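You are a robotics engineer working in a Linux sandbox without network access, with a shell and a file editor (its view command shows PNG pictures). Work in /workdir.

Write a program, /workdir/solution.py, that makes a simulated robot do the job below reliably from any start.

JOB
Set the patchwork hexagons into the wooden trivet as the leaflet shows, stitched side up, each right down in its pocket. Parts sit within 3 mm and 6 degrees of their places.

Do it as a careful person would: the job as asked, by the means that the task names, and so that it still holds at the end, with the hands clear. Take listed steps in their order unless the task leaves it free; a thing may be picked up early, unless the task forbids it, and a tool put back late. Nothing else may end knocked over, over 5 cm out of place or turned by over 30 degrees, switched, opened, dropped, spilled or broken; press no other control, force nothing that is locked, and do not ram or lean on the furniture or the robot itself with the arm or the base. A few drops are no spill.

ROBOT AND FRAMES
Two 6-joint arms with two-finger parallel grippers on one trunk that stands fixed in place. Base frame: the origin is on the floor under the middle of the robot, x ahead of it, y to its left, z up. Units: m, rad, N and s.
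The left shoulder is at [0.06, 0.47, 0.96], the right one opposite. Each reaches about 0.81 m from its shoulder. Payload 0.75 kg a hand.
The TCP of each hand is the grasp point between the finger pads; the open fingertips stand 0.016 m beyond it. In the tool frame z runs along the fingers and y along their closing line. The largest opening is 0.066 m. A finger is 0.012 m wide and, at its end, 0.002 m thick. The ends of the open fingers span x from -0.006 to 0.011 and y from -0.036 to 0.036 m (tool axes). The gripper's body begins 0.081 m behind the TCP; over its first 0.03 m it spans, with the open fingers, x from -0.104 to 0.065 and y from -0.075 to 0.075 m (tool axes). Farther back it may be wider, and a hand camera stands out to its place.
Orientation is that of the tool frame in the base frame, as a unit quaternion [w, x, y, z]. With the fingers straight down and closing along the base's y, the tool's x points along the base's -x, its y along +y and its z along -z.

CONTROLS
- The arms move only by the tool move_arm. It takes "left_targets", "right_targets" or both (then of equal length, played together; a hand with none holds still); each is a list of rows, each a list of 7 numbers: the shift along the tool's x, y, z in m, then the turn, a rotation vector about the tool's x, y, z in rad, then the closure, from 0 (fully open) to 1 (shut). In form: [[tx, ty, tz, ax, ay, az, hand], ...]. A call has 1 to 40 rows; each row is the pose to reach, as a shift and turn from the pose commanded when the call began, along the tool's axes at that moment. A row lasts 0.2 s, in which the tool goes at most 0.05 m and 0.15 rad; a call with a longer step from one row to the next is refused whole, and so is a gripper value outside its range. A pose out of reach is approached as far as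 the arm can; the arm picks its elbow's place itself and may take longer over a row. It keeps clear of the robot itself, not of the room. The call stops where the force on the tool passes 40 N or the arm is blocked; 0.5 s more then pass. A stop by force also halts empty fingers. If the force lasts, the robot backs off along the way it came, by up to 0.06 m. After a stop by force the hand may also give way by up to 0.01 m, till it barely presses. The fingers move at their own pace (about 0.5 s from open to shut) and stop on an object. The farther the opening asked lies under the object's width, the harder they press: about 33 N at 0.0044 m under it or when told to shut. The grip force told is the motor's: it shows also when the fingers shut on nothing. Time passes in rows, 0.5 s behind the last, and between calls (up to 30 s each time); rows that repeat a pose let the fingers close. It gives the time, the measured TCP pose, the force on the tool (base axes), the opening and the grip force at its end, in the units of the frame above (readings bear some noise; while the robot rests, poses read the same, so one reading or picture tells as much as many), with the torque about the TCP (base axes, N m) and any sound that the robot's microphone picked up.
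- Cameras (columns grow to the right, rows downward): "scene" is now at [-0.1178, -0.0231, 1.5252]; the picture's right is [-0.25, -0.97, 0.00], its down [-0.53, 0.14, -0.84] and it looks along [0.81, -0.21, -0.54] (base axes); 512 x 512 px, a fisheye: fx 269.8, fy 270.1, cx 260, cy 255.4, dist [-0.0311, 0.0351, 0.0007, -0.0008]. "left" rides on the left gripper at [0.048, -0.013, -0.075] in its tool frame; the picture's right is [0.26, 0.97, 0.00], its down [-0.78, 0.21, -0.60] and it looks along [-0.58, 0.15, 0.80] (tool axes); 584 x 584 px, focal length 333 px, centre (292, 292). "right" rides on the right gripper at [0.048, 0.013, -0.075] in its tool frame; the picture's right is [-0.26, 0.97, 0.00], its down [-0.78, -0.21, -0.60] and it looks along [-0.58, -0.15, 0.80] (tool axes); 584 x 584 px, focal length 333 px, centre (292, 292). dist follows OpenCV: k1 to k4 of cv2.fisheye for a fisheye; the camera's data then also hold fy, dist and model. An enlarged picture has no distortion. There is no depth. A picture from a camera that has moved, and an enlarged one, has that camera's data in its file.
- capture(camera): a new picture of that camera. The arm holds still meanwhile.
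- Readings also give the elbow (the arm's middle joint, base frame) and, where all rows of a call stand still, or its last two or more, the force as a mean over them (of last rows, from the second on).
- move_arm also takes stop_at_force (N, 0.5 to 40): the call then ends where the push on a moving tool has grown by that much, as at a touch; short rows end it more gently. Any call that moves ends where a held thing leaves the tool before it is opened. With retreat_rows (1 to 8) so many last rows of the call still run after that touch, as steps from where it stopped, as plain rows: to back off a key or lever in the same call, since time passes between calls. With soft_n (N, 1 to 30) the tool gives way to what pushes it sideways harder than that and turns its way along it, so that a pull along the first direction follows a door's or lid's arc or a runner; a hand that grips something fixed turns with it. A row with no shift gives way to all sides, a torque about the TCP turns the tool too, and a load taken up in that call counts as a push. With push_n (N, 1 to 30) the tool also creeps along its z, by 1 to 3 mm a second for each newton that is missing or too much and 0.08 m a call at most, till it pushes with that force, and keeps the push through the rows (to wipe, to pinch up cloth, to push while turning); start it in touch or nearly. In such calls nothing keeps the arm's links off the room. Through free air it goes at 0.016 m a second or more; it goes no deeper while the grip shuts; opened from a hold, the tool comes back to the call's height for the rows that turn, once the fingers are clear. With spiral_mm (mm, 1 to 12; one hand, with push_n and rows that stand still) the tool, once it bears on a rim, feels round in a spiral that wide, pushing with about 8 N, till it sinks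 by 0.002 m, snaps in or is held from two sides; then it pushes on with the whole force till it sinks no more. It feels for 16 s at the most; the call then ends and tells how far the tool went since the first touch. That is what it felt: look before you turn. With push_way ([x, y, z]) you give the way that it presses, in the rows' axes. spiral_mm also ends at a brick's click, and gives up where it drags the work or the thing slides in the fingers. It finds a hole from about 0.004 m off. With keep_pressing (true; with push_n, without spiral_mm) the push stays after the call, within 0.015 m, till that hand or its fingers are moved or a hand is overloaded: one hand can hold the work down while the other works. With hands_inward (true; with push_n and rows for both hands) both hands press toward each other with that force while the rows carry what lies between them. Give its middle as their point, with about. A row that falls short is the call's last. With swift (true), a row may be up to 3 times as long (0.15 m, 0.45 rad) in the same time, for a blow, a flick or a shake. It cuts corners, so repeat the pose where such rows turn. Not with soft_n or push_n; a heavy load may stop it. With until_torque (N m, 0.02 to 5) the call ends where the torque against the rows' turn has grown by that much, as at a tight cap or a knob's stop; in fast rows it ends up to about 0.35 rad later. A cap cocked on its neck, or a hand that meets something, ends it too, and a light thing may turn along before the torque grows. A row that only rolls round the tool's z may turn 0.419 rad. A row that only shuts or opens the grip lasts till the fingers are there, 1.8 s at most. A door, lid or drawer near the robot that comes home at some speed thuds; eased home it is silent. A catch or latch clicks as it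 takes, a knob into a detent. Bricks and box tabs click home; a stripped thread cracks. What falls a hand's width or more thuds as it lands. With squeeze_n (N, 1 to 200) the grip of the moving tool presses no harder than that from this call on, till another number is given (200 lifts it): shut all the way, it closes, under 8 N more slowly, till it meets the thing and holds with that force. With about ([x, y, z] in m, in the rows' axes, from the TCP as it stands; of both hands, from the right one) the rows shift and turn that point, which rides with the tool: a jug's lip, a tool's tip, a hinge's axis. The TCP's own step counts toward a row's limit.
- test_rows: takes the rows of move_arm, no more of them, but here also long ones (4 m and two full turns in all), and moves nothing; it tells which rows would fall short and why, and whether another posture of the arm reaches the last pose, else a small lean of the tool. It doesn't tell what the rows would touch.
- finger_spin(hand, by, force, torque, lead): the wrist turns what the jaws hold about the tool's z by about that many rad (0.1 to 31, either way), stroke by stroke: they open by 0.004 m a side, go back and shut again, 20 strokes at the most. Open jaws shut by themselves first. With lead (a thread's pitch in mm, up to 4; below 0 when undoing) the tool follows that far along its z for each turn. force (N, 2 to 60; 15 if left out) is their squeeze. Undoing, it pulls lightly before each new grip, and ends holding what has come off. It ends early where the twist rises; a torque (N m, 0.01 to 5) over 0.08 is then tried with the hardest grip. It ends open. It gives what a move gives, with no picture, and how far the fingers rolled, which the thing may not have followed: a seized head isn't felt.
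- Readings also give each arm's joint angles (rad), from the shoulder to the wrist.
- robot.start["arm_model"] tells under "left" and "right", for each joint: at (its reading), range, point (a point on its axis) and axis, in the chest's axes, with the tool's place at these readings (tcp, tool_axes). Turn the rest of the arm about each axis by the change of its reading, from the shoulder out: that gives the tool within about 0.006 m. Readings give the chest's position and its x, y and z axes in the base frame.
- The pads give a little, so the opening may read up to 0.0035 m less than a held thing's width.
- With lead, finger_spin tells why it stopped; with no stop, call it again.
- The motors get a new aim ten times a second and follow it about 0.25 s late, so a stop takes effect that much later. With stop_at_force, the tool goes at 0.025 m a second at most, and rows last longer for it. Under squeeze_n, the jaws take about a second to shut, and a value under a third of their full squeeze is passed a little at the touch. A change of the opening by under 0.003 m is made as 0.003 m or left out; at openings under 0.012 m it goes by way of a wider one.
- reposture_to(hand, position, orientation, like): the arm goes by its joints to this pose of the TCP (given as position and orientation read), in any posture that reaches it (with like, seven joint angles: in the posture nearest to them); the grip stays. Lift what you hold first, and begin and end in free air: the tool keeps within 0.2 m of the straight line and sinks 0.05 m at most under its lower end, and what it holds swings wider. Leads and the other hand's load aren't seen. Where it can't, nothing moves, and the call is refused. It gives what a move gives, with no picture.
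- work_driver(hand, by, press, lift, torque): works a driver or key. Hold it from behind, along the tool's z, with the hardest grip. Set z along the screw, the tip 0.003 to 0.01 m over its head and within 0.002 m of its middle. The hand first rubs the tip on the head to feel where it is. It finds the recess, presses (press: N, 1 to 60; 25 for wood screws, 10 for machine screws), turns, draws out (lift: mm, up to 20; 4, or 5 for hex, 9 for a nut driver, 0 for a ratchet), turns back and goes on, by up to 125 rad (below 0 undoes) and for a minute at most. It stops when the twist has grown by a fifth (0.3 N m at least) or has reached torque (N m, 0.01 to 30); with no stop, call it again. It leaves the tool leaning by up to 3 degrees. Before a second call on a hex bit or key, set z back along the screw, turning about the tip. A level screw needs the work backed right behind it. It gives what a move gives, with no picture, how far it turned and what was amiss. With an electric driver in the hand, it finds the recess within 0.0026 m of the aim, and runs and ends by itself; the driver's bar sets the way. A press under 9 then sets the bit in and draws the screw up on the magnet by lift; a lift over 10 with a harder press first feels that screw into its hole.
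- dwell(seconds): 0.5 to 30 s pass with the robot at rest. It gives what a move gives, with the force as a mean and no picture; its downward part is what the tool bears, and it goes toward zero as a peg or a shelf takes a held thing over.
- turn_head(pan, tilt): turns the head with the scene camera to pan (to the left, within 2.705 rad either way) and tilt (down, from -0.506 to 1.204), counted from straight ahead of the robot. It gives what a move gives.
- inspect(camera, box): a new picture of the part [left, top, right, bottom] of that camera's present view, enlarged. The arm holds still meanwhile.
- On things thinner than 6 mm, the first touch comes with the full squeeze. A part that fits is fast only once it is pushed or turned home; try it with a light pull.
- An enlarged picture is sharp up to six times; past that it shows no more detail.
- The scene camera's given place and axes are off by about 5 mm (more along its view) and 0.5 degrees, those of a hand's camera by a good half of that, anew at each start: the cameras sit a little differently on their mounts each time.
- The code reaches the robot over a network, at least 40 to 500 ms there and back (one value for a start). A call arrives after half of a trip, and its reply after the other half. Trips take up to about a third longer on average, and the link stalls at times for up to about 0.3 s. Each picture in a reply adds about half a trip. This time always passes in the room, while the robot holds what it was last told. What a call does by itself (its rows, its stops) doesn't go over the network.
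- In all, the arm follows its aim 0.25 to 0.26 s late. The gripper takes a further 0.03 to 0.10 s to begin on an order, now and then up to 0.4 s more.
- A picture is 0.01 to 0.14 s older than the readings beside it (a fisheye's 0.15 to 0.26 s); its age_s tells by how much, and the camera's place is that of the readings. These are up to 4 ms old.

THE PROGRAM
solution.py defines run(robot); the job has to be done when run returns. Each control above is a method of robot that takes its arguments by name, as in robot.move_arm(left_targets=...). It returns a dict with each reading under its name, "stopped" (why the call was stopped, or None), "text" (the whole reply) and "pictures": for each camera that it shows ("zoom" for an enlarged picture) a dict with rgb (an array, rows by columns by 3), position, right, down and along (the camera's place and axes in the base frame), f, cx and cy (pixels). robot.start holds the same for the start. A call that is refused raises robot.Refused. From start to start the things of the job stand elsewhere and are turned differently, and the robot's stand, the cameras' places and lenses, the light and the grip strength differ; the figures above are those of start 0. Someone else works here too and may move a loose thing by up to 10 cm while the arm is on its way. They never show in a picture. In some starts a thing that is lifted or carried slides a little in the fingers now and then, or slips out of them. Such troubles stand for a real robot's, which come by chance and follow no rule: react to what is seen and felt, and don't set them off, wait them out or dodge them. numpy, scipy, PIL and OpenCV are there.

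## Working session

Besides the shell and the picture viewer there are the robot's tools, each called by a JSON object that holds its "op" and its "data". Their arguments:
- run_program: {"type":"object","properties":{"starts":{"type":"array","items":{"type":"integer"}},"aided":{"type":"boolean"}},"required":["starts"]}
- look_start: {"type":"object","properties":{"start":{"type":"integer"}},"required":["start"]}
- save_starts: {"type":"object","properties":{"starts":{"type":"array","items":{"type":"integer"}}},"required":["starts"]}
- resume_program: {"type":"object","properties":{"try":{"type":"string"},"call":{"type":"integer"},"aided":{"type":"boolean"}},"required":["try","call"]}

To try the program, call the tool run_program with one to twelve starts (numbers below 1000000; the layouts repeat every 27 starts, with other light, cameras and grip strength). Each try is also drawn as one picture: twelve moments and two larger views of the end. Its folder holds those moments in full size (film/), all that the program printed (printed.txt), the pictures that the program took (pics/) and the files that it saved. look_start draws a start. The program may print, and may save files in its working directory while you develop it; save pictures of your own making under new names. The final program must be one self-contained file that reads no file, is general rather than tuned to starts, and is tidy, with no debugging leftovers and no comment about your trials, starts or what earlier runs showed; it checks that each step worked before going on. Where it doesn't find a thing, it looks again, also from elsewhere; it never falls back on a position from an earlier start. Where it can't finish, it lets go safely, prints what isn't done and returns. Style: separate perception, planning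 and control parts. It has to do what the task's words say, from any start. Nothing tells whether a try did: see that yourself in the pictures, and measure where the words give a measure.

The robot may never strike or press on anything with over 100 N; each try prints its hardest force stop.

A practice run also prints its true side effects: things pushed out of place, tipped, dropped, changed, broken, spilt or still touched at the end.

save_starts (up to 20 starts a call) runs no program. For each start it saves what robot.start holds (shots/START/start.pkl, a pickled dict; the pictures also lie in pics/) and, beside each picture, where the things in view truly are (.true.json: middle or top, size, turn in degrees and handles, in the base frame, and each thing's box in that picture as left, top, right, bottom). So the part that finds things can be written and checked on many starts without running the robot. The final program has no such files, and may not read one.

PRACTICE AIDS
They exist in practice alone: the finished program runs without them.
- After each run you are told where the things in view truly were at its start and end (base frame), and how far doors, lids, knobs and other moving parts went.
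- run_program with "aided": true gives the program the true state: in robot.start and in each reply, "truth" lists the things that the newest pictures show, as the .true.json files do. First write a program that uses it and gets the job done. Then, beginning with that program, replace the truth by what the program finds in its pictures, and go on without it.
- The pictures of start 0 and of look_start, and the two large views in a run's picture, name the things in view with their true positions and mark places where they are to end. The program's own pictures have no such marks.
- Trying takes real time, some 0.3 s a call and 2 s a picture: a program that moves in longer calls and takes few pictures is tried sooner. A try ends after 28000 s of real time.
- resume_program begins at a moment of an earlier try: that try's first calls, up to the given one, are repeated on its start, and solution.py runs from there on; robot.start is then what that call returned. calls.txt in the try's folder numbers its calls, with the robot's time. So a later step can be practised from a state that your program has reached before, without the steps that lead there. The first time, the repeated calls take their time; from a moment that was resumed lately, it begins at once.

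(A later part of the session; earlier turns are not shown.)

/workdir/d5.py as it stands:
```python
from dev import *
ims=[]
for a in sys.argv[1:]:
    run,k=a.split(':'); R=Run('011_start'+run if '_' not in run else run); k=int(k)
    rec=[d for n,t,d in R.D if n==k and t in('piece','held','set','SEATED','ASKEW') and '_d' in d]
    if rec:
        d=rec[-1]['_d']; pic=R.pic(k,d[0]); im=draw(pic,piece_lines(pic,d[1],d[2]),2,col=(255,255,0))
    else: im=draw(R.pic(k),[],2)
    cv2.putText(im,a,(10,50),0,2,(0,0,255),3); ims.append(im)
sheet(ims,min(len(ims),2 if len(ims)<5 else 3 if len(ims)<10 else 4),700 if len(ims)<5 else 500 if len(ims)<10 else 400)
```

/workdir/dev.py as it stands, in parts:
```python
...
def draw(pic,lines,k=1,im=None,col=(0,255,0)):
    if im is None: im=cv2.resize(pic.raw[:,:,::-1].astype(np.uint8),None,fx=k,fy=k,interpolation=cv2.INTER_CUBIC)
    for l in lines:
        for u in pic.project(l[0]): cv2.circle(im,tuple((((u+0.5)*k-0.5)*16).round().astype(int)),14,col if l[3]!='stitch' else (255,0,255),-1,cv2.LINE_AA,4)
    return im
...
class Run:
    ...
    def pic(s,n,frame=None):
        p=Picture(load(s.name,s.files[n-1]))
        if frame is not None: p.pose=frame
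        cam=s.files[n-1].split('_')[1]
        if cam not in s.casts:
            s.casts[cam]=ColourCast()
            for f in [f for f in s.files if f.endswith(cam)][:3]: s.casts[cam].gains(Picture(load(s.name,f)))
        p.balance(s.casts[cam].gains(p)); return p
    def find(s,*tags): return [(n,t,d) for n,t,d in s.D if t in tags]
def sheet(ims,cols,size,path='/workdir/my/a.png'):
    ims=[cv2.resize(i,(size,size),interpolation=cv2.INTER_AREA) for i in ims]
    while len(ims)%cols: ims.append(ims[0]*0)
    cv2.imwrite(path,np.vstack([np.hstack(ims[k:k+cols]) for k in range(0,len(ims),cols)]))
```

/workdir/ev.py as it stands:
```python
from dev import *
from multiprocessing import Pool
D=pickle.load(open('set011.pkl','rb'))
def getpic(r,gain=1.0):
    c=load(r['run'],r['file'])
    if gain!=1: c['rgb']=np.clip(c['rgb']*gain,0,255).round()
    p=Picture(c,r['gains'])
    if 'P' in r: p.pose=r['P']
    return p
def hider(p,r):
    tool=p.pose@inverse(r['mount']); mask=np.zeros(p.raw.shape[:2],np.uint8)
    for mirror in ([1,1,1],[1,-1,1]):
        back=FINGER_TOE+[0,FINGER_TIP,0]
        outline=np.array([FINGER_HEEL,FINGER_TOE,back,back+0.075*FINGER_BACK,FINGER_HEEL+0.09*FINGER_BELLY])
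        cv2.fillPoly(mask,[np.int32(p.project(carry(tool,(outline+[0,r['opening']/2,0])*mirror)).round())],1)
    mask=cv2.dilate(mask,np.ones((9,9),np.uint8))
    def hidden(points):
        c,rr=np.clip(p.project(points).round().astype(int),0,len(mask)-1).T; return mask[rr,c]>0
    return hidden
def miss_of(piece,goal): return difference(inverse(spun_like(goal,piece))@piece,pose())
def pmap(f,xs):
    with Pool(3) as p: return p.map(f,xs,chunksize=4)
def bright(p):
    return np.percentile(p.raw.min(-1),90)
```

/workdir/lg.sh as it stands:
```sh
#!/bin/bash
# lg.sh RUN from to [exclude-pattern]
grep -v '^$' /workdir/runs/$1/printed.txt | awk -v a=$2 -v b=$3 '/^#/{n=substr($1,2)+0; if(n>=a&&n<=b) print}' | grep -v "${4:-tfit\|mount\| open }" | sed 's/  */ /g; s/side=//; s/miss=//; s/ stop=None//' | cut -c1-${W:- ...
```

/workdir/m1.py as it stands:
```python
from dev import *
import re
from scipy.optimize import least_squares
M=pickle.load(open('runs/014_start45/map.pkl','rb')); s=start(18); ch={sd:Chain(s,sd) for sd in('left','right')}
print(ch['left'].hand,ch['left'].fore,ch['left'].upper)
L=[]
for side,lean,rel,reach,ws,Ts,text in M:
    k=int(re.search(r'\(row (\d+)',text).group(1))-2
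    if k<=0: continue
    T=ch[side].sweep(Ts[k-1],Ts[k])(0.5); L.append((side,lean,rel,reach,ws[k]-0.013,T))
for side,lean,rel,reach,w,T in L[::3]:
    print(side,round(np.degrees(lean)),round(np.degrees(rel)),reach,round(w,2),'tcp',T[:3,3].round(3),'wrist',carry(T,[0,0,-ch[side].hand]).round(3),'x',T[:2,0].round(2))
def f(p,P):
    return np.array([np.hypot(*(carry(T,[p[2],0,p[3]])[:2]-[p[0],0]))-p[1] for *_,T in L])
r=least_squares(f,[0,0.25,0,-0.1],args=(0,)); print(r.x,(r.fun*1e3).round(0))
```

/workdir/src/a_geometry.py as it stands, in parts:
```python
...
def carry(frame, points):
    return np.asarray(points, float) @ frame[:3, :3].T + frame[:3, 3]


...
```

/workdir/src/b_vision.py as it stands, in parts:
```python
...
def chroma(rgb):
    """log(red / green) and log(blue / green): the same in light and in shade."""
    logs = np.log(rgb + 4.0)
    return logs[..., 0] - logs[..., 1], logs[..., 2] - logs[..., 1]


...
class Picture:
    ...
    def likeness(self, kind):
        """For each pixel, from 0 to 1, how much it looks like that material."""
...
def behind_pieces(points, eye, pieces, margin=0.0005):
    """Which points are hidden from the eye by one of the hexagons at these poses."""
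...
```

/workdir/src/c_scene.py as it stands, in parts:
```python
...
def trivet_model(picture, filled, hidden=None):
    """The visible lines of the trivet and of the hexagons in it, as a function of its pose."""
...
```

```bash
cd /workdir && cat >> m1.py <<'EOF'
print()
for side,lean,rel,reach,w,T in L:
    if side=='left': print(round(np.degrees(lean)),round(np.degrees(rel)),reach,round(w,2),'tcp',T[:3,3].round(3),'wrist',carry(T,[0,0,-ch[side].hand]).round(3),'row x',T[0,:3].round(2), 'cam',carry(T,[0.048,-0.013,-0.075])[:2].round(3))
best=None; rng=np.random.default_rng(0)
def g(p):
    out=[]
    for side,*_,T in L:
        m=1 if side=='left' else -1
        out.append(min(carry(T,[p[4*i],m*p[4*i+1],p[4*i+2]])[0]-p[4*i+3] for i in range(len(p)//4)))
    return np.array(out)
for n in (1,2,3):
    best=None
    for t in range(30):
        r=least_squares(g,np.tile([0,0,-0.1,0.2],n)+rng.normal(0,0.04,4*n))
        if best is None or r.cost<best.cost: best=r
    print(best.x.reshape(-1,4).round(3),(best.fun*1e3).round(0))
EOF
python m1.py | tail -n +21
```

```text
15 -180 0.3 0.82 tcp [0.228 0.216 0.774] wrist [0.265 0.251 0.967] row x [-0.7  -0.68 -0.19] cam [0.217 0.188]
15 -180 0.38 1.0 tcp [0.221 0.122 0.774] wrist [0.265 0.15  0.967] row x [-0.81 -0.54 -0.22] cam [0.206 0.097]
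15 -180 0.46 1.13 tcp [0.209 0.032 0.774] wrist [0.255 0.053 0.967] row x [-0.87 -0.42 -0.23] cam [0.19  0.008]
15 -180 0.54 1.19 tcp [ 0.215 -0.05   0.774] wrist [ 0.263 -0.03   0.967] row x [-0.89 -0.38 -0.24] cam [ 0.195 -0.072]
15 -135 0.3 0.92 tcp [0.234 0.18  0.774] wrist [0.241 0.231 0.967] row x [-0.13 -0.99 -0.04] cam [0.243 0.151]
15 -135 0.38 1.05 tcp [0.234 0.09  0.774] wrist [0.248 0.14  0.967] row x [-0.26 -0.96 -0.07] cam [0.24 0.06]
15 -135 0.46 1.13 tcp [0.238 0.005 0.774] wrist [0.255 0.053 0.967] row x [-0.33 -0.94 -0.09] cam [ 0.241 -0.025]
15 -135 0.54 1.21 tcp [ 0.229 -0.083  0.774] wrist [ 0.25  -0.035  0.967] row x [-0.4  -0.91 -0.11] cam [ 0.23  -0.112]
15 -45 0.3 1.13 tcp [0.236 0.181 0.774] wrist [0.187 0.198 0.967] row x [ 0.91 -0.34  0.24] cam [0.266 0.184]
15 -45 0.38 1.21 tcp [0.241 0.093 0.774] wrist [0.194 0.114 0.967] row x [ 0.88 -0.41  0.24] cam [0.271 0.094]
15 -45 0.46 1.29 tcp [0.233 0.003 0.774] wrist [0.188 0.028 0.967] row x [ 0.85 -0.48  0.23] cam [0.263 0.001]
15 -45 0.54 1.32 tcp [ 0.241 -0.079  0.774] wrist [ 0.196 -0.053  0.967] row x [ 0.83 -0.51  0.22] cam [ 0.271 -0.081]
15 0 0.3 1.11 tcp [0.241 0.225 0.774] wrist [0.195 0.202 0.967] row x [0.86 0.45 0.23] cam [0.259 0.249]
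15 0 0.38 1.24 tcp [0.233 0.128 0.774] wrist [0.184 0.111 0.967] row x [0.91 0.33 0.24] cam [0.255 0.149]
15 0 0.46 1.32 tcp [0.226 0.038 0.774] wrist [0.176 0.025 0.967] row x [0.93 0.25 0.25] cam [0.249 0.057]
15 0 0.54 1.34 tcp [ 0.233 -0.044  0.774] wrist [ 0.182 -0.056  0.967] row x [0.94 0.23 0.25] cam [ 0.256 -0.025]
15 45 0.46 1.21 tcp [0.243 0.086 0.774] wrist [0.222 0.039 0.967] row x [0.4  0.91 0.11] cam [0.243 0.116]
15 45 0.54 1.26 tcp [0.247 0.001 0.774] wrist [ 0.223 -0.045  0.967] row x [0.44 0.89 0.12] cam [0.248 0.031]
15 135 0.46 1.13 tcp [0.207 0.071 0.774] wrist [0.255 0.053 0.967] row x [-0.91  0.34 -0.24] cam [0.177 0.068]
15 135 0.54 1.19 tcp [ 0.216 -0.01   0.774] wrist [ 0.263 -0.03   0.967] row x [-0.89  0.39 -0.24] cam [ 0.186 -0.012]
33 -180 0.38 0.9 tcp [0.212 0.105 0.773] wrist [0.297 0.173 0.94 ] row x [-0.66 -0.62 -0.43] cam [0.221 0.095]
33 -180 0.46 1.03 tcp [0.205 0.02  0.773] wrist [0.298 0.076 0.94 ] row x [-0.72 -0.52 -0.47] cam [0.212 0.009]
33 -180 0.54 1.11 tcp [ 0.205 -0.062  0.773] wrist [ 0.302 -0.013  0.94 ] row x [-0.75 -0.45 -0.49] cam [ 0.211 -0.073]
33 -135 0.3 0.87 tcp [0.244 0.132 0.773] wrist [0.254 0.241 0.94 ] row x [-0.07 -1.   -0.05] cam [0.257 0.132]
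33 -135 0.38 1.0 tcp [0.242 0.044 0.773] wrist [0.265 0.15  0.94 ] row x [-0.18 -0.98 -0.12] cam [0.254 0.041]
33 -135 0.46 1.11 tcp [ 0.232 -0.045  0.773] wrist [0.266 0.059 0.94 ] row x [-0.26 -0.95 -0.17] cam [ 0.244 -0.048]
33 -135 0.54 1.16 tcp [ 0.237 -0.126  0.773] wrist [ 0.276 -0.025  0.94 ] row x [-0.31 -0.93 -0.2 ] cam [ 0.249 -0.13 ]
33 -45 0.3 0.98 tcp [0.335 0.201 0.773] wrist [0.228 0.222 0.94 ] row x [ 0.82 -0.19  0.53] cam [0.337 0.214]
33 -45 0.38 1.11 tcp [0.334 0.096 0.773] wrist [0.23 0.13 0.94] row x [ 0.8  -0.32  0.52] cam [0.337 0.108]
33 -45 0.46 1.19 tcp [0.333 0.001 0.773] wrist [0.233 0.044 0.94 ] row x [ 0.77 -0.39  0.5 ] cam [0.338 0.014]
33 -45 0.54 1.26 tcp [ 0.32  -0.095  0.773] wrist [ 0.223 -0.045  0.94 ] row x [ 0.74 -0.46  0.48] cam [ 0.325 -0.083]
33 0 0.3 0.98 tcp [0.318 0.283 0.773] wrist [0.228 0.222 0.94 ] row x [0.69 0.56 0.45] cam [0.311 0.293]
33 0 0.38 1.11 tcp [0.328 0.179 0.773] wrist [0.23 0.13 0.94] row x [0.75 0.45 0.49] cam [0.321 0.19 ]
33 0 0.46 1.19 tcp [0.334 0.085 0.773] wrist [0.233 0.044 0.94 ] row x [0.78 0.38 0.5 ] cam [0.329 0.097]
33 0 0.54 1.26 tcp [ 0.327 -0.012  0.773] wrist [ 0.223 -0.045  0.94 ] row x [0.8  0.3  0.52] cam [0.323 0.   ]
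33 45 0.54 1.26 tcp [0.273 0.052 0.773] wrist [ 0.223 -0.045  0.94 ] row x [0.39 0.89 0.25] cam [0.262 0.057]
33 135 0.54 1.11 tcp [0.199 0.022 0.773] wrist [ 0.302 -0.013  0.94 ] row x [-0.8   0.32 -0.52] cam [0.195 0.009]
[[ 0.048  0.006 -0.219  0.242]] [-10. -14. -26. -19. -12. -10.  -6. -14. -17. -12. -20. -12.  -8. -16. -24. -18.   3.   6. -23. -14.  29.  28.  31.   4.  12.  10.  19.  15.  15.  17.   6.  15.  18.  22.  12.   1.  34. -24. -20.
  -6. -26. -23.   3.  21.  17.  10.  28.]
[[-0.004  0.024 -0.033  0.216]
 [ 0.076 -0.009 -0.334  0.221]] [  4.   3.  -6.   2.  -4.  -2.   3.  -4.   0.   4.  -6.   2.   4.  -2.  -9.  -2.   9.  12.  -5.   4.  -2.  -6.  -3.   6.   7.  -0.   6.   1.   4.   8.  -1.  -5.  -3.   1.  -9. -10.  10.  -9.  -6.
   3.  -7.  -5.   9.   1.   8.  -0.  -6.]
[[-0.049 -0.111 -0.21   0.1  ]
 [ 0.084 -0.    -0.351  0.219]
 [-0.004  0.024 -0.033  0.216]] [ 4.  3. -6.  2. -4. -2.  3. -4.  0.  4. -6.  2. -1.  0. -2.  5. -0.  1. -3.  6. -2. -6. -3.  6.  7. -0.  6. -2.  0.  4. -6. -0.  1.  3. -7. -1. 10. -2. -6.  3. -7. -3. -1.  3.  4. -0. -6.]
```

```bash
cd /workdir && export OMP_NUM_THREADS=1; cat > m2.py <<'EOF'
from dev import *
R=Run('013_start30')
for i,(n,t,d) in enumerate(R.D):
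    if t=='STOP' and d['stopped']:
        for n2,t2,d2 in R.D[i-14:i+12]:
            if t2=='call':
                r=d2['reply']; side='left' if 'left_targets' in d2['kw'] else 'right' if 'right_targets' in d2['kw'] else None
                if side:
                    rows=np.array(d2['kw'][side+'_targets']); print(d2['n'],side,len(rows),(rows[-1,:3]*1e3).round(1),rows[-1,3:],r[side+'_position'],r[side+'_contact_force'],r[side+'_opening'],r[side+'_finger_force'],r['stopped'],r['t'])
                    if r['stopped']: print(rows, r['text'])
            elif t2[:3]!='pre': print(n2,t2,{k:v for k,v in d2.items() if k[0]!='_'})
EOF
python m2.py | cut -c1-260; grep -n -i "force\|hardest" runs/013_start30/*.txt | grep -v "^runs/013_start30/printed" | head; ./lg.sh 013_start30 83 90
```

```text
85 move {'side': 'r', 'n': 4, 'err': '[ -2.4  -0.8  -1.7 | -0.2   0.2   0.3]', 'o': 0.0452}
86 held {'slip': '[  0.0   0.0   0.2 |  0.1  -0.5   0.0]', 'sc': np.float64(0.7805772329262983), 'st': np.float64(0.9721876391758594), 'heel': array([ 0.1, -1.1, -5.9])}
86 tfit {'sc': np.float64(0.678485535972662), 'fl': '0.58/10', 'wo': '0.96/44', 'ye': '0.62/52', 'st': '0.75/69', 're': '0.57/27', 'pi': '0.52/43', 'cr': '0.52/7', 'bl': '0.00/3'}
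86 set {'miss': '[ -2.7  -1.0  10.0 | -0.1  -0.5   0.4]', 'sight': '[ -7.6   4.6  -0.3 |  0.0   0.7  -1.3]'}
228 right 14 [-5.5  0.6  8.2] [ 0.0068 -0.0044  0.0102  1.    ] [0.4065, 0.0984, 0.7858] [-2.3, -2.5, -1.5] 0.0452 15.4 None 321.9
86 move {'side': 'r', 'n': 12, 'err': '[ -0.4  -1.1  -0.7 | -0.0   0.1  -0.1]', 'o': 0.0452}
87 held {'slip': '[ -0.0  -0.1  -0.3 |  0.8   0.8  -0.1]', 'sc': np.float64(0.7990041085424631), 'st': np.float64(0.9758149064424569), 'heel': array([ 0.2, -1.1, -5.6])}
87 tfit {'sc': np.float64(0.6799774502035931), 'fl': '0.49/11', 'wo': '0.95/43', 'ye': '0.39/51', 'st': '0.89/62', 're': '0.77/27', 'pi': '0.49/46', 'cr': '0.67/14', 'bl': '0.00/2'}
87 set {'miss': '[ -0.3  -0.4   1.6 |  0.6   1.1  -0.6]', 'sight': '[ -7.5   4.1   0.3 |  0.1   0.4  -1.0]'}
230 right 3 [-0.9 -0.1 -0.7] [-0.0013 -0.0013  0.0033  0.2576] [0.4062, 0.0983, 0.7866] [2.7, 3.5, 0.4] 0.0491 0.1 stopped in row 3 (right hand): the force on the tool passed its limit at 40 N (the readings are from after the stop); the commanded pose is now t
[[-0.0009 -0.0001 -0.0007 -0.0013 -0.0013  0.0033  1.    ]
 [-0.0009 -0.0001 -0.0007 -0.0013 -0.0013  0.0033  0.2576]
 [-0.0009 -0.0001 -0.0007 -0.0013 -0.0013  0.0033  0.2576]] t: 323.4
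left_position: [0.282, 0.5904, 1.0007]
left_orientation: [0.002, -0.244, 0.97, 0.001]
left_contact_force: [1.2, 1.2, 0.1]
left_mean force: [1.8, 0.37, -0.11]
left_wrist_torque: [-0.01, 0.08, 0.0]
left_opening: 0.0659
left_finger_force: 0.1
left_joint angles: [-0.496, -0.333, 0.0, 2.114, -0.002, 1.356, -0.003]
left_elbow: [0.023, 0.4501, 1.263]
right_position: [0.4062, 0.0983, 0.7866]
right_orientation: [-0.208, 0.688, 0.667, 0.197]
right_contact_force: [2.7, 3.5, 0.4]
right_mean force: [-6.14, -3.05, 0.35]
right_wrist_torque: [-0.1, 0.07, 0.05]
right_opening: 0.0491
right_finger_force: 0.1
right_joint angles: [0.923, 1.07, 0.0, 0.833, 0.476, 0.819, 2.271]
right_elbow: [0.2361, -0.2372, 1.052]
right joints allow a turn about the tool's z of: [0.698, -5.236]
chest position: [0.0001, -0.0001, 0.96]
chest axes: [[1.0, 0.0, 0.0], [0.0, 1.0, 0.0], [0.0, 0.0, 1.0]]
head pan, tilt: [0.07, 0.798]
stops so far: 1, the hardest at 40 N
stopped in row 3 (right hand): the force on the tool passed its limit at 40 N (the readings are from after the stop); the commanded pose is now the measured one
87 STOP {'text': 't: 323.4 left_position: [0.282, 0.5904, 1.0007] left_orientation: [0.002, -0.244, 0.97, 0.001] left_contact_force: [1.2, 1.2, 0.1] left_mean force: [1.8, 0.37, -0.11] left_wrist_torque: [-0.01, 0.08, 0.0] left_opening: 0.0659 left_finger_forc
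87 open {'o': 0.0491}
231 right 7 [ 37.4   1.8 -48.6] [-0.0168  0.0303 -0.009   0.    ] [0.4094, 0.1021, 0.8439] [3.0, 3.8, -0.2] 0.0659 0.1 None 325.6
87 move {'side': 'r', 'n': 4, 'err': '[  3.2   3.9  17.6 |  1.5  -1.0  -0.3]', 'o': 0.0659}
88 tfit {'sc': np.float64(0.6996036440187481), 'fl': '0.45/36', 'wo': '0.96/67', 'ye': '0.65/103', 'st': '0.82/120', 're': '0.55/67', 'pi': '0.63/67', 'cr': '0.58/19', 'bl': '0.63/16'}
88 SEATED {'pocket': (-1, -1), 'miss': '[ -0.5  -0.1  -0.0 | -0.0  -0.0  -1.0]', 'sc': np.float64(0.7058099547427763), 'free': '[ -0.6  -0.0  -1.8 | -4.8   0.7  -0.7]'}
88 swing {'side': 'r', 'stop': None, 't': 328.7}
#83 piece d=[ 0.6 0.0 0.1 | -0.9 -0.3 -0.1] sc=0.9137 st=0.9842
#83 move r n=2 err=[ 1.6 -0.4 -1.0 | 0.1 -0.1 -0.0] o=0.0659
#83 move r n=2 err=[ 0.5 0.8 0.5 | 0.2 -0.2 -0.2] o=0.0659
#83 straddle off=[1. 0.2 0.4]
#83 shut o=0.0452
#84 held slip=[ 2.1 -0.1 0.4 | 0.5 -0.1 0.1] sc=0.8364 st=0.9822 heel=[ 0.1 -1.1 -5.4]
#84 move r n=3 err=[ -1.3 -0.8 -2.2 | -0.2 0.2 0.1] o=0.0452
#84 move r n=12 err=[ -0.9 -0.8 -2.1 | -0.2 -0.0 0.3] o=0.0452
#85 held slip=[ -0.0 0.1 0.2 | -0.8 -0.5 -0.0] sc=0.8406 st=0.9754 heel=[ 0.1 -1.1 -5.6]
#85 set [ -1.1 0.3 34.6 | -1.0 -0.1 -0.2] sight=[ -8.1 4.8 0.1 | 0.1 0.5 -1.2]
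#85 move r n=4 err=[ -2.4 -0.8 -1.7 | -0.2 0.2 0.3] o=0.0452
#86 held slip=[ 0.0 0.0 0.2 | 0.1 -0.5 0.0] sc=0.7806 st=0.9722 heel=[ 0.1 -1.1 -5.9]
#86 set [ -2.7 -1.0 10.0 | -0.1 -0.5 0.4] sight=[ -7.6 4.6 -0.3 | 0.0 0.7 -1.3]
#86 move r n=12 err=[ -0.4 -1.1 -0.7 | -0.0 0.1 -0.1] o=0.0452
#87 held slip=[ -0.0 -0.1 -0.3 | 0.8 0.8 -0.1] sc=0.799 st=0.9758 heel=[ 0.2 -1.1 -5.6]
#87 set [ -0.3 -0.4 1.6 | 0.6 1.1 -0.6] sight=[ -7.5 4.1 0.3 | 0.1 0.4 -1.0]
#87 STOP text=t: 323.4 left_position: [0.282, 0.5904, 1.0007] left_orientation: [0.002, -0.244, 0.97, 0.001] left_contact_force: [1.2, 1.2, 0.1] left_
#87 move r n=4 err=[ 3.2 3.9 17.6 | 1.5 -1.0 -0.3] o=0.0659
#88 SEATED pocket=(-1, -1) [ -0.5 -0.1 -0.0 | -0.0 -0.0 -1.0] sc=0.7058 free=[ -0.6 -0.0 -1.8 | -4.8 0.7 -0.7]
#88 swing r t=328.7
#90 check worst=0.4914 low=0.4631
#90 survey tv=[0.466 0.146] yaw=0.3 q=0.7619 p=b1.38 b1.37 g1.33~ g1.30 g1.29 g1.25 spots=208
#90 PLAN left lean=33.0 pocket=(1, 1) cost=0.3073 at=[0.55 0.407 0.765] col=blue
#90 swing l t=331.9
```

```bash
cd /workdir && export OMP_NUM_THREADS=1; cat >> m1.py <<'EOF'
def h(p):
    out=[]
    for side,*_,T in L:
        pts=carry(T,[[0,0,0],[0,0,-0.1],[0,0,-0.2]])
        out.append((np.hypot(np.maximum(pts[:,0]-p[0],0),np.maximum(pts[:,2]-p[1],0))-[p[2],p[3],p[3]]).min())
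    return np.array(out)
r=least_squares(h,[0.18,0.911,0.035,0.058]); print(r.x,(r.fun*1e3).round(0))
print((h([0.18,0.91,0.04,0.06])*1e3).round(0))
EOF
python m1.py | tail -n 5; grep -n "NOTRIVET" runs/013_start49/printed.txt
```

```text
 [ 0.084 -0.    -0.351  0.219]
 [-0.004  0.024 -0.033  0.216]] [ 4.  3. -6.  2. -4. -2.  3. -4.  0.  4. -6.  2. -1.  0. -2.  5. -0.  1. -3.  6. -2. -6. -3.  6.  7. -0.  6. -2.  0.  4. -6. -0.  1.  3. -7. -1. 10. -2. -6.  3. -7. -3. -1.  3.  4. -0. -6.]
[ 0.279   0.9405 -0.0026  0.    ] [-0. -0. -0. -0. -0. -0. -0. -0. -0. -0. -0. -0. -0. -0. -0. -0. -0. -0. -0. -0. -0. -0. -0. -0. -0. -0. -0. -0. -0. -0. -0. -0. -0. -0. -0. -0. -0. -0. -0. -0. -0. -0. -0. -0. -0. -0. -0.]
[  6.   1. -11.  -5.  -2.   1.   7.  -1. -28. -23. -30. -22. -22. -31. -39. -32.  -7.  -5. -13.  -4.  -8. -15. -15.   9.  13.   9.  17.  -3.  -1.   1.  -7.  -3.  -1.   1.  -7.  -7. -21. -39. -30.
   6. -12. -13.  -7.   1.   1.   9. -15.]
31:#9 NOTRIVET
```

```bash
cd /workdir && export OMP_NUM_THREADS=1; ./lg.sh 013_start49 3 14 'mount\| open '; python d5.py 013_start49:9 013_start49:8
```

```text
#3 piece d=[ 11.3 -4.1 4.5 | -1.4 -0.5 -0.4] sc=0.9251 st=0.9758
#3 move l n=4 err=[ -0.7 -0.5 0.3 | -0.1 0.1 -0.3] o=0.0661
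#4 piece d=[ 0.4 2.8 0.0 | -1.4 -0.8 0.0] sc=0.953 st=0.9729
#4 move l n=2 err=[ 2.0 0.3 0.2 | -0.0 -0.1 0.2] o=0.0661
#4 move l n=2 err=[ 0.4 1.0 0.9 | 0.3 -0.3 0.1] o=0.0661
#4 straddle off=[-0.8 -0.8 1. ]
#4 shut o=0.0452
#5 held slip=[ -1.2 -0.6 1.3 | 0.4 0.8 0.4] sc=0.919 st=0.9826 heel=[-0.1 -1.1 -6.5]
#5 move l n=3 err=[ -0.1 0.1 0.7 | 0.2 -0.1 -0.1] o=0.0452
#5 move l n=12 err=[ 1.2 1.2 -0.7 | 0.1 -0.3 -0.0] o=0.0452
#6 held slip=[ -0.0 0.1 0.0 | -0.5 -0.2 0.0] sc=0.8864 st=0.9806 heel=[-0.1 -1.1 -6.6]
#6 tfit sc=0.4128 fl=0.33/171 wo=0.88/31
#6 set [ 9.5 -2.5 26.2 | -4.8 1.1 -0.7] sight=[ 10.3 -4.3 10.1 | -4.4 1.1 0.6]
#6 move l n=5 err=[ -0.4 1.3 -1.1 | 0.2 0.0 -0.3] o=0.0452
#7 held slip=[ -0.0 -0.0 -0.1 | 0.1 -0.4 0.1] sc=0.8866 st=0.9849 heel=[-0.1 -1.1 -6.5]
#7 tfit sc=0.399 fl=0.32/156 wo=0.81/29
#7 set [ 2.6 -0.6 9.2 | -0.6 -0.5 -0.5] sight=[ 12.6 -2.5 11.4 | -5.0 1.2 0.8]
#7 move l n=12 err=[ 2.9 -0.4 1.4 | -0.0 -0.5 -0.0] o=0.0452
#8 held slip=[ 0.0 -0.0 -0.0 | -0.3 -0.1 -0.0] sc=0.888 st=0.9844 heel=[-0.1 -1.1 -6.5]
#8 tfit sc=0.5184 fl=0.54/144 wo=0.00/7
#8 set [ -3.1 0.1 0.8 | 1.8 -0.7 -0.2] sight=[ 12.0 -1.5 13.9 | -3.0 0.4 0.8]
#8 move l n=3 err=[ 0.9 -0.0 -0.1 | -0.1 -0.3 -0.0] o=0.0452
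#9 held slip=[ -0.0 -0.0 -0.1 | 0.6 0.2 -0.0] sc=0.8734 st=0.978 heel=[-0.1 -1.1 -6.4]
#9 tfit sc=0.5146 fl=0.61/160 wo=0.00/31
#9 NOTRIVET
#9 move l n=13 err=[ 0.8 0.6 0.8 | 0.0 -0.2 0.0] o=0.0452
#10 survey tv=[0.451 0.135] yaw=1.7 q=0.7539 p=y1.46 y0.87~ r1.28 r1.25 p1.26 p1.16~ b1.41 b1.35~ b1.33 b1.17~ g1.28 g1.25 g1.22 g1.21~ spots=69
#10 move l n=12 err=[ -1.5 1.6 -0.9 | 0.0 0.2 0.2] o=0.0452
#11 held slip=[ -0.0 0.1 0.1 | -0.6 -0.2 -0.1] sc=0.9029 st=0.9728 heel=[-0.1 -1.1 -6.5]
#11 tfit sc=0.5295 fl=0.36/166 wo=0.98/64
#11 set [ 0.6 -1.8 43.5 | -0.5 -0.1 0.2] sight=[ 10.7 -4.1 6.7 | -3.0 0.7 0.4]
#11 move l n=4 err=[ -1.4 -1.4 0.0 | -0.0 0.1 -0.2] o=0.0452
#12 held slip=[ -0.0 -0.0 -0.1 | 0.5 -0.2 0.1] sc=0.8742 st=0.9753 heel=[-0.1 -1.1 -6.3]
#12 tfit sc=0.4126 fl=0.33/156 wo=0.86/29
#12 set [ 1.8 1.5 8.1 | -1.1 -0.1 -0.3] sight=[ 12.1 -2.5 10.7 | -4.8 1.0 0.7]
#12 move l n=12 err=[ -0.7 0.6 -0.4 | 0.0 0.2 0.1] o=0.0452
#13 held slip=[ 0.0 0.1 0.1 | -0.5 0.2 -0.1] sc=0.8817 st=0.9737 heel=[-0.1 -1.1 -6.4]
#13 tfit sc=0.5205 fl=0.54/150 wo=0.00/6
#13 set [ 0.5 -0.7 -0.9 | 1.4 -0.8 -0.2] sight=[ 12.1 -1.4 13.4 | -3.0 0.4 0.8]
#13 move l n=4 err=[ -0.5 1.2 0.7 | 0.1 -0.1 -0.1] o=0.0661
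#14 tfit sc=0.6201 fl=0.45/195 wo=0.97/93
#14 SEATED pocket=(0.5, 0) [ -0.6 -0.2 -0.0 | 0.0 -0.0 -0.0] sc=0.9768 free=[ -0.7 -0.2 -0.1 | 0.0 -1.3 0.0]
#14 swing l t=50.5
```

View /workdir/my/a.png

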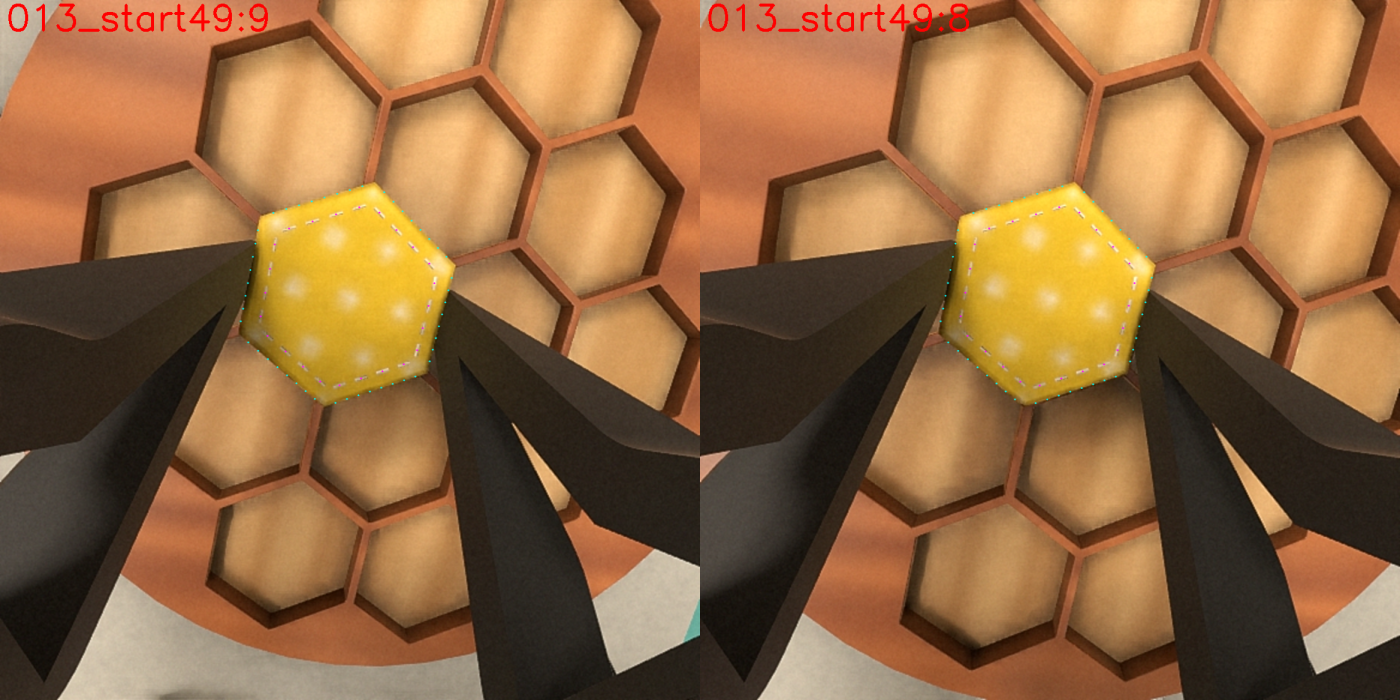

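```bash
cd /workdir && export OMP_NUM_THREADS=1; cat > m3.py <<'EOF'
from dev import *
ims=[]
for a in sys.argv[1:]:
    run,k=a.split(':'); R=Run(run); k=int(k)
    d=[d for n,t,d in R.D if n==k and t in('set','SEATED','ASKEW')][-1]['_d']; pic=R.pic(k,d[0])
    im=draw(pic,trivet_model(pic,d[4],lambda p:behind_pieces(p,pic.eye,[d[1]]))(d[3]),2,col=(255,255,0)); ims.append(im)
    print(pic.f,pic.centre)
sheet(ims,2,900)
EOF
python m3.py 013_start49:7 013_start49:8; grep mount runs/013_start49/printed.txt | head -5; cat runs/013_start49/pics/*_left.json | head -c 900
```

```text
333.2 [291.5 291.5]
333.2 [291.5 291.5]
#3 mount d=[  1.4  -1.8  -5.5 |  0.1   0.1  -0.1] q=0.9773
#26 mount d=[ -0.3  -2.2   1.1 |  0.1  -0.0   0.1] q=0.9275
{"position": [0.3084, 0.2627, 1.1072], "right": [-0.2529, 0.9674, 0.0142], "down": [0.7872, 0.1973, 0.5843], "along": [0.5624, 0.159, -0.8114], "f": 333.2, "cx": 292.0, "cy": 292.0, "age_s": 0.049}{"position": [0.585, 0.3318, 0.9227], "right": [-0.8591, -0.4999, 0.1101], "down": [-0.4808, 0.8618, 0.1613], "along": [-0.1755, 0.0855, -0.9808], "f": 333.2, "cx": 292.0, "cy": 292.0, "age_s": 0.039}{"position": [0.5961, 0.3282, 0.8835], "right": [-0.8608, -0.4928, 0.1268], "down": [-0.4761, 0.868, 0.1412], "along": [-0.1796, 0.0612, -0.9818], "f": 333.2, "cx": 292.0, "cy": 292.0, "age_s": 0.039}{"position": [0.5962, 0.3341, 0.8671], "right": [-0.859, -0.4982, 0.1178], "down": [-0.4868, 0.8661, 0.1137], "along": [-0.1587, 0.0403, -0.9865], "f": 333.2, "cx": 292.0, "cy": 292.0, "age_s": 0.049}{"position": [0.4891, 0.136, 0.9074], "right": [-0.9601, -0.2526, 0.1196], "down": [-0.2305, 0.9578, 0.
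```

View /workdir/my/a.png

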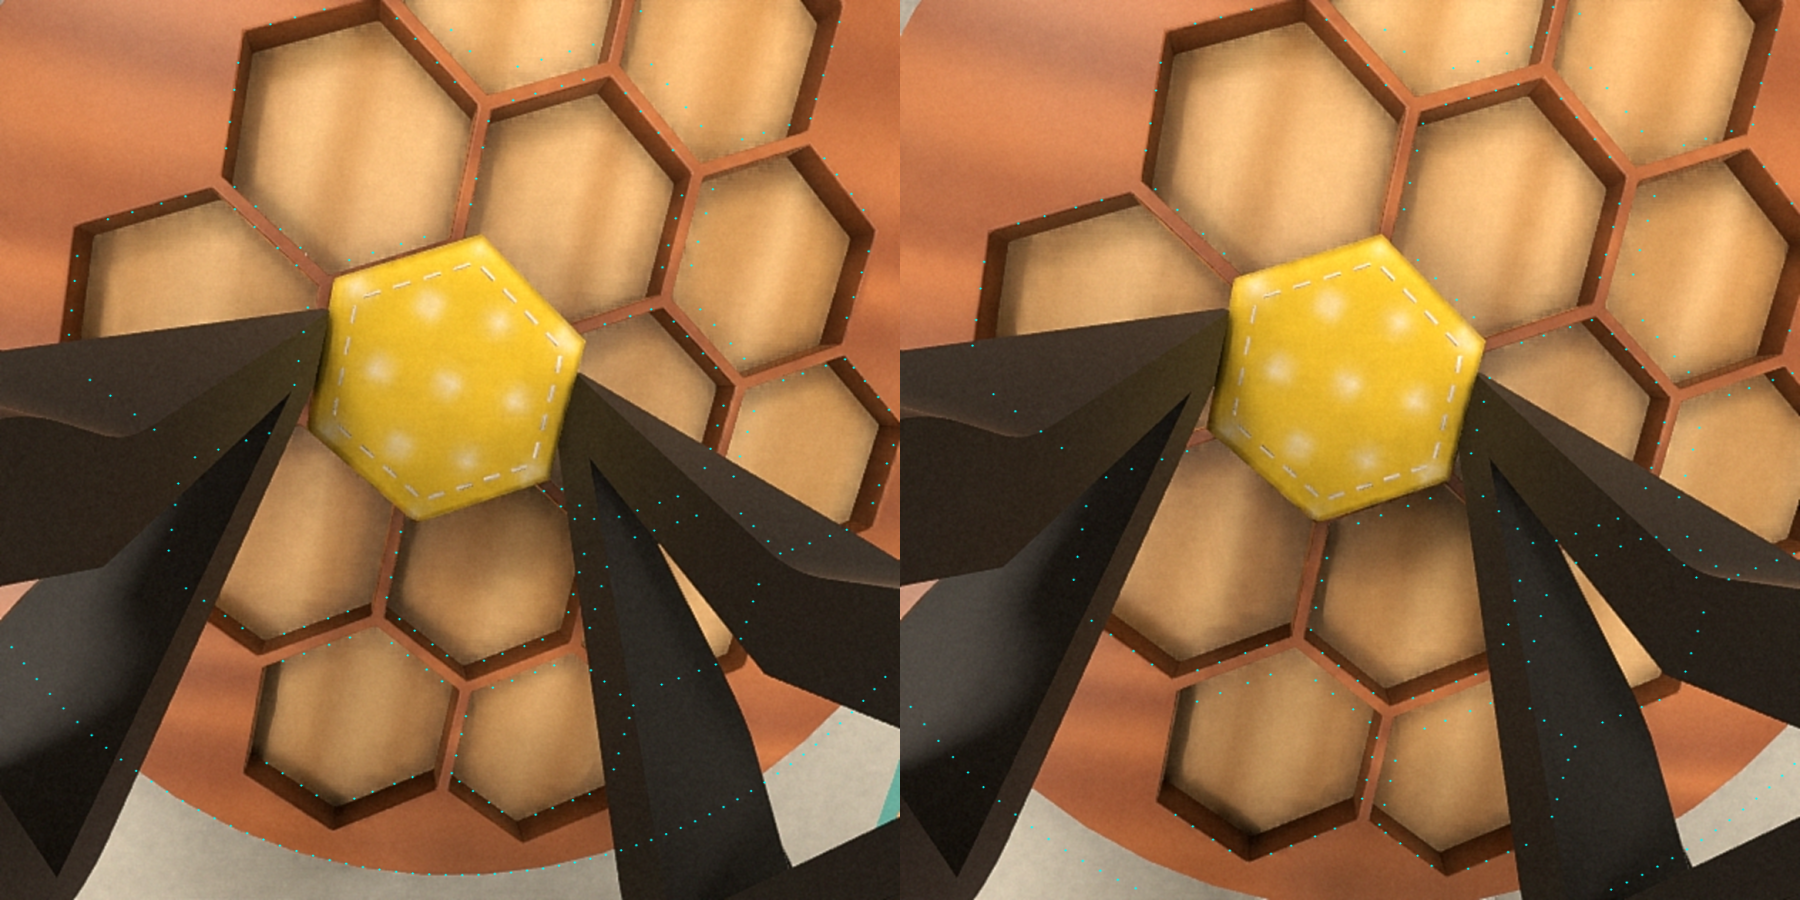

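```bash
cd /workdir && export OMP_NUM_THREADS=1; cat > m4.py <<'EOF'
from dev import *
ims=[]
for a in sys.argv[1:]:
    run,k=a.split(':'); R=Run(run); k=int(k); pic=R.pic(k)
    ims.append(pic.rgb[:,:,::-1].clip(0,255).astype(np.uint8)); ims.append(cv2.cvtColor((pic.likeness('floor')*255).astype(np.uint8),cv2.COLOR_GRAY2BGR))
    A,B=chroma(pic.rgb)
    for name,(x,y) in dict(floor=(220,90),wall=(190,22),wall2=(155,60),top=(80,60),shadefloor=(310,380),board=(100,560),wall3=(200,522)).items(): print(name,pic.raw[y,x],pic.rgb[y,x].round(),A[y,x].round(2),B[y,x].round(2))
sheet(ims,2,600)
EOF
python m4.py 013_start49:7; cat e1.py; cat mkset.py
```

```text
floor [231. 169. 103.] [216. 170. 117.] 0.24 -0.36
wall [97. 52. 26.] [90. 51. 28.] 0.54 -0.54
wall2 [92. 51. 24.] [86. 51. 27.] 0.5 -0.57
top [222. 140.  93.] [206. 140. 104.] 0.38 -0.28
shadefloor [173. 126.  76.] [161. 123.  84.] 0.26 -0.37
board [196. 183. 159.] [183. 182. 179.] 0.0 -0.02
wall3 [68. 34. 13.] [63. 34. 14.] 0.58 -0.72
from ev import *
def head(r):
    p=getpic(r); out=[]
    for pk in r['filled']:
        if COLOUR_OF[pk]=='pink':
            f=fit_seated(p,r['trivet'],pk,r['filled']); out.append((r['run'],r['n'],pk,miss_of(f.pose,seat(r['trivet'],pk)),f.score))
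    return out
res=sum(pmap(head,[r for r in D if r['tag']=='check']),[])
m=np.array([np.linalg.norm(x[3][:2]) for x in res])*1e3
print(len(m),'head pink miss pct',np.percentile(m,[50,90,99]).round(2),'score',np.percentile([x[4] for x in res],[1,10,50]).round(2))
for x in res:
    if np.linalg.norm(x[3][:2])>0.0013: print(x[0],x[1],x[2],show6(x[3]),round(x[4],2))
def hand(r):
    p=getpic(r); h=hider(p,r); f=fit_seated(p,r['trivet'],r['pocket'],r['filled'],h); g=seat(r['trivet'],r['pocket'])
    fr=fit_seated(p,r['trivet'],r['pocket'],r['filled'],h,True)
    return r['run'],r['n'],r['colour'],r['tag'],miss_of(f.pose,g),f.score,miss_of(fr.pose,g),fr.score
res=pmap(hand,[r for r in D if r['tag'] in('SEATED','ASKEW')])
for c in COLOURS:
    A=np.array([x[6] for x in res if x[2]==c and x[3]=='SEATED']); B=np.array([x[4] for x in res if x[2]==c and x[3]=='SEATED'])
    print(c,len(A),'fixed xy',np.percentile(np.hypot(B[:,0],B[:,1])*1e3,[50,90,100]).round(1),'free z',np.percentile(A[:,2]*1e3,[0,10,50,90,100]).round(1),'tilt',np.degrees(np.percentile(np.hypot(A[:,3],A[:,4]),[50,90,100])).round(1))
for x in res:
    if x[3]=='ASKEW' or x[6][2]+0.023*np.hypot(*x[6][3:5])>0.0028: print(x[0][9:],x[1],x[2],x[3],show6(x[4]),round(x[5],2),show6(x[6]),round(x[7],2),round(1e3*(x[6][2]+0.023*np.hypot(*x[6][3:5])),1))
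# builds a light data set of pictures with reference poses
from dev import *
from multiprocessing import Pool
def one(run):
    R=Run(run); out=[]; st=int(run.split('start')[1]); opening={'left':0.066,'right':0.066}
    S=start(st); cams={}
    tvs={n:d for n,t,d in R.D if t=='survey'}
    col=None
    for n,t,d in R.D:
        if t=='call' and 'left_opening' in d['reply']: opening={s:d['reply'][s+'_opening'] for s in opening}
        if t=='PLAN': col=d['col']; at=d['at']
        if t in('piece','held','SEATED','ASKEW','NOPIECE','check'):
            pic=R.pic(n); f=R.files[n-1]; side=f.split('_')[1]; gains=R.casts[side].gains(pic)
            rec=dict(run=run,n=n,tag=t,file=f,gains=gains,side=side,opening=opening.get(side))
            if side in opening:
                if side not in cams:
                    cams[side]=HandCamera(S['pictures'][side],tool_of(S,side))
                p,_,tool=cams[side].picture(load(run,f),opening[side]); rec['mount']=cams[side].mount; rec['P']=p.pose
            if t=='check':
                sv=tvs[n]; fl=list(d['_d']); rec.update(filled=fl,trivet=fit_model(pic,trivet_model(pic,fl),level_pose(*sv['tv'],TRIVET_Z,np.radians(sv['yaw'])),[0.02]*3+[0.01,0.01,0.1],0.006).pose,old=d['_d'])
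            elif t=='NOPIECE': rec.update(colour=col,piece=pose(at))
            else:
                rec.update(P=d['_d'][0],piece=d['_d'][1],colour=d['_d'][2],sc=d['sc'])
                if t in('SEATED','ASKEW'): rec.update(trivet=d['_d'][3],filled=d['_d'][4],pocket=d['pocket'])
            out.append(rec)
    return out
if __name__=='__main__':
    runs=[r.split('/')[-1] for r in sorted(glob.glob('runs/011_*'))]
    with Pool(4) as p: D=sum(p.map(one,runs),[])
    pickle.dump(D,open('set011.pkl','wb')); print(len(D))
```

View /workdir/my/a.png

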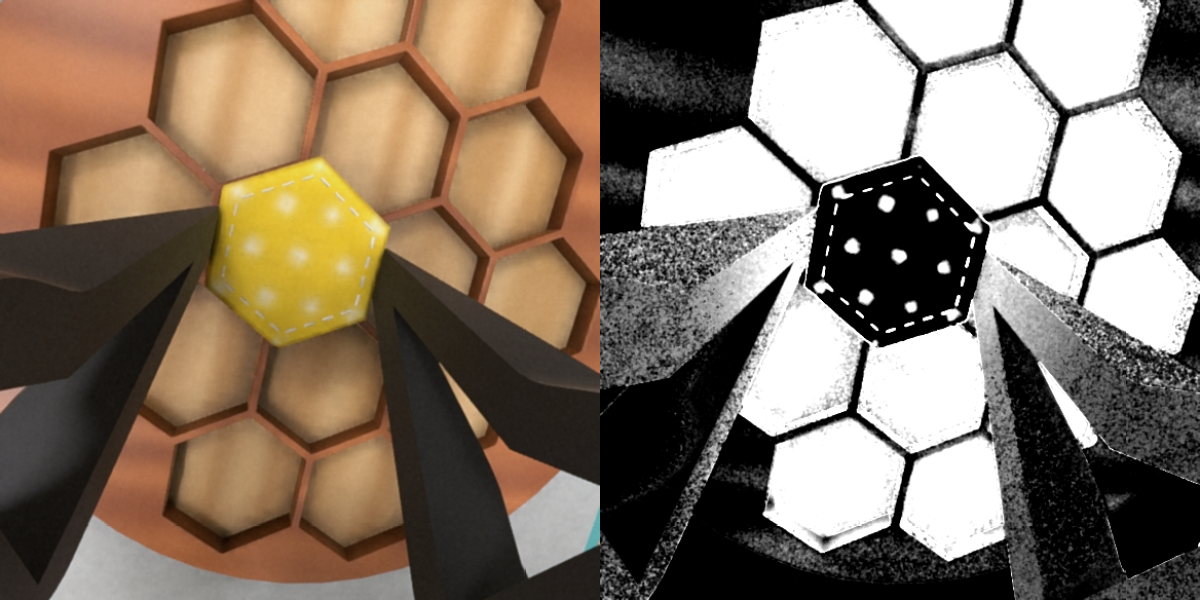

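```bash
cd /workdir && export OMP_NUM_THREADS=1; cat > m5.py <<'EOF'
from dev import *
for run in sorted(glob.glob('runs/013_*')+glob.glob('runs/011_*')):
    R=Run(run[5:]); S={'left':[],'right':[]}
    for n,t,d in R.D:
        if t=='tfit' and 'fl' in d and int(d['fl'].split('/')[1])>40: S[R.files[n-1].split('_')[1]].append(float(d['fl'].split('/')[0]))
    print(run[5:],*[f"{s[0]} {len(v)} {np.percentile(v,[0,25,50]).round(2) if v else ''}" for s,v in S.items()])
EOF
python m5.py; cat ev.py
```

```text
011_start1 l 6 [0.34 0.44 0.5 ] r 29 [0.25 0.33 0.37]
011_start10 l 26 [0.17 0.29 0.42] r 17 [0.39 0.46 0.48]
011_start12 l 27 [0.27 0.37 0.48] r 18 [0.27 0.38 0.44]
011_start15 l 24 [0.26 0.49 0.52] r 44 [0.34 0.42 0.44]
011_start17 l 32 [0.18 0.33 0.42] r 9 [0.29 0.33 0.39]
011_start19 l 74 [0.3  0.35 0.38] r 11 [0.2  0.28 0.36]
011_start2 l 16 [0.33 0.38 0.42] r 13 [0.31 0.43 0.48]
011_start23 l 21 [0.37 0.41 0.49] r 20 [0.54 0.56 0.61]
011_start24 l 26 [0.2  0.29 0.33] r 18 [0.23 0.32 0.36]
011_start4 l 13 [0.36 0.41 0.51] r 12 [0.28 0.32 0.5 ]
011_start5 l 16 [0.31 0.35 0.38] r 8 [0.28 0.28 0.3 ]
011_start8 l 27 [0.42 0.5  0.6 ] r 16 [0.25 0.36 0.46]
013_start28 l 6 [0.36 0.43 0.46] r 18 [0.17 0.42 0.48]
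013_start30 l 20 [0.27 0.38 0.46] r 7 [0.37 0.45 0.5 ]
013_start32 l 17 [0.3  0.39 0.44] r 11 [0.36 0.4  0.49]
013_start33 l 28 [0.08 0.27 0.38] r 11 [0.27 0.32 0.32]
013_start36 l 20 [0.29 0.4  0.43] r 10 [0.31 0.32 0.38]
013_start38 l 18 [0.24 0.32 0.36] r 10 [0.17 0.3  0.33]
013_start40 l 20 [0.33 0.43 0.48] r 11 [0.35 0.4  0.49]
013_start41 l 15 [0.24 0.32 0.35] r 14 [0.31 0.34 0.4 ]
013_start43 l 12 [0.37 0.46 0.5 ] r 18 [0.4  0.48 0.52]
013_start45 l 17 [0.38 0.52 0.59] r 13 [0.15 0.33 0.39]
013_start47 l 11 [0.5  0.56 0.61] r 17 [0.24 0.33 0.39]
013_start49 l 21 [0.17 0.3  0.33] r 8 [0.24 0.32 0.36]
from dev import *
from multiprocessing import Pool
D=pickle.load(open('set011.pkl','rb'))
def getpic(r,gain=1.0):
    c=load(r['run'],r['file'])
    if gain!=1: c['rgb']=np.clip(c['rgb']*gain,0,255).round()
    p=Picture(c,r['gains'])
    if 'P' in r: p.pose=r['P']
    return p
def hider(p,r):
    tool=p.pose@inverse(r['mount']); mask=np.zeros(p.raw.shape[:2],np.uint8)
    for mirror in ([1,1,1],[1,-1,1]):
        back=FINGER_TOE+[0,FINGER_TIP,0]
        outline=np.array([FINGER_HEEL,FINGER_TOE,back,back+0.075*FINGER_BACK,FINGER_HEEL+0.09*FINGER_BELLY])
        cv2.fillPoly(mask,[np.int32(p.project(carry(tool,(outline+[0,r['opening']/2,0])*mirror)).round())],1)
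    mask=cv2.dilate(mask,np.ones((9,9),np.uint8))
    def hidden(points):
        c,rr=np.clip(p.project(points).round().astype(int),0,len(mask)-1).T; return mask[rr,c]>0
    return hidden
def miss_of(piece,goal): return difference(inverse(spun_like(goal,piece))@piece,pose())
def pmap(f,xs):
    with Pool(3) as p: return p.map(f,xs,chunksize=4)
def bright(p):
    return np.percentile(p.raw.min(-1),90)
```

```bash
cd /workdir && export OMP_NUM_THREADS=1; cat > m6.py <<'EOF'
from dev import *
ims=[]
for run in sorted(glob.glob('runs/013_*')+glob.glob('runs/011_*')):
    R=Run(run[5:]); n=R.find('SEATED','ASKEW')[0][0]; pic=R.pic(n)
    ims.append(pic.rgb[20:420,90:490,::-1].clip(0,255).astype(np.uint8).copy()); cv2.putText(ims[-1],run[5:],(5,25),0,0.8,(255,0,0),2)
sheet(ims,6,320)
EOF
python m6.py
```

```text
(no output)
```

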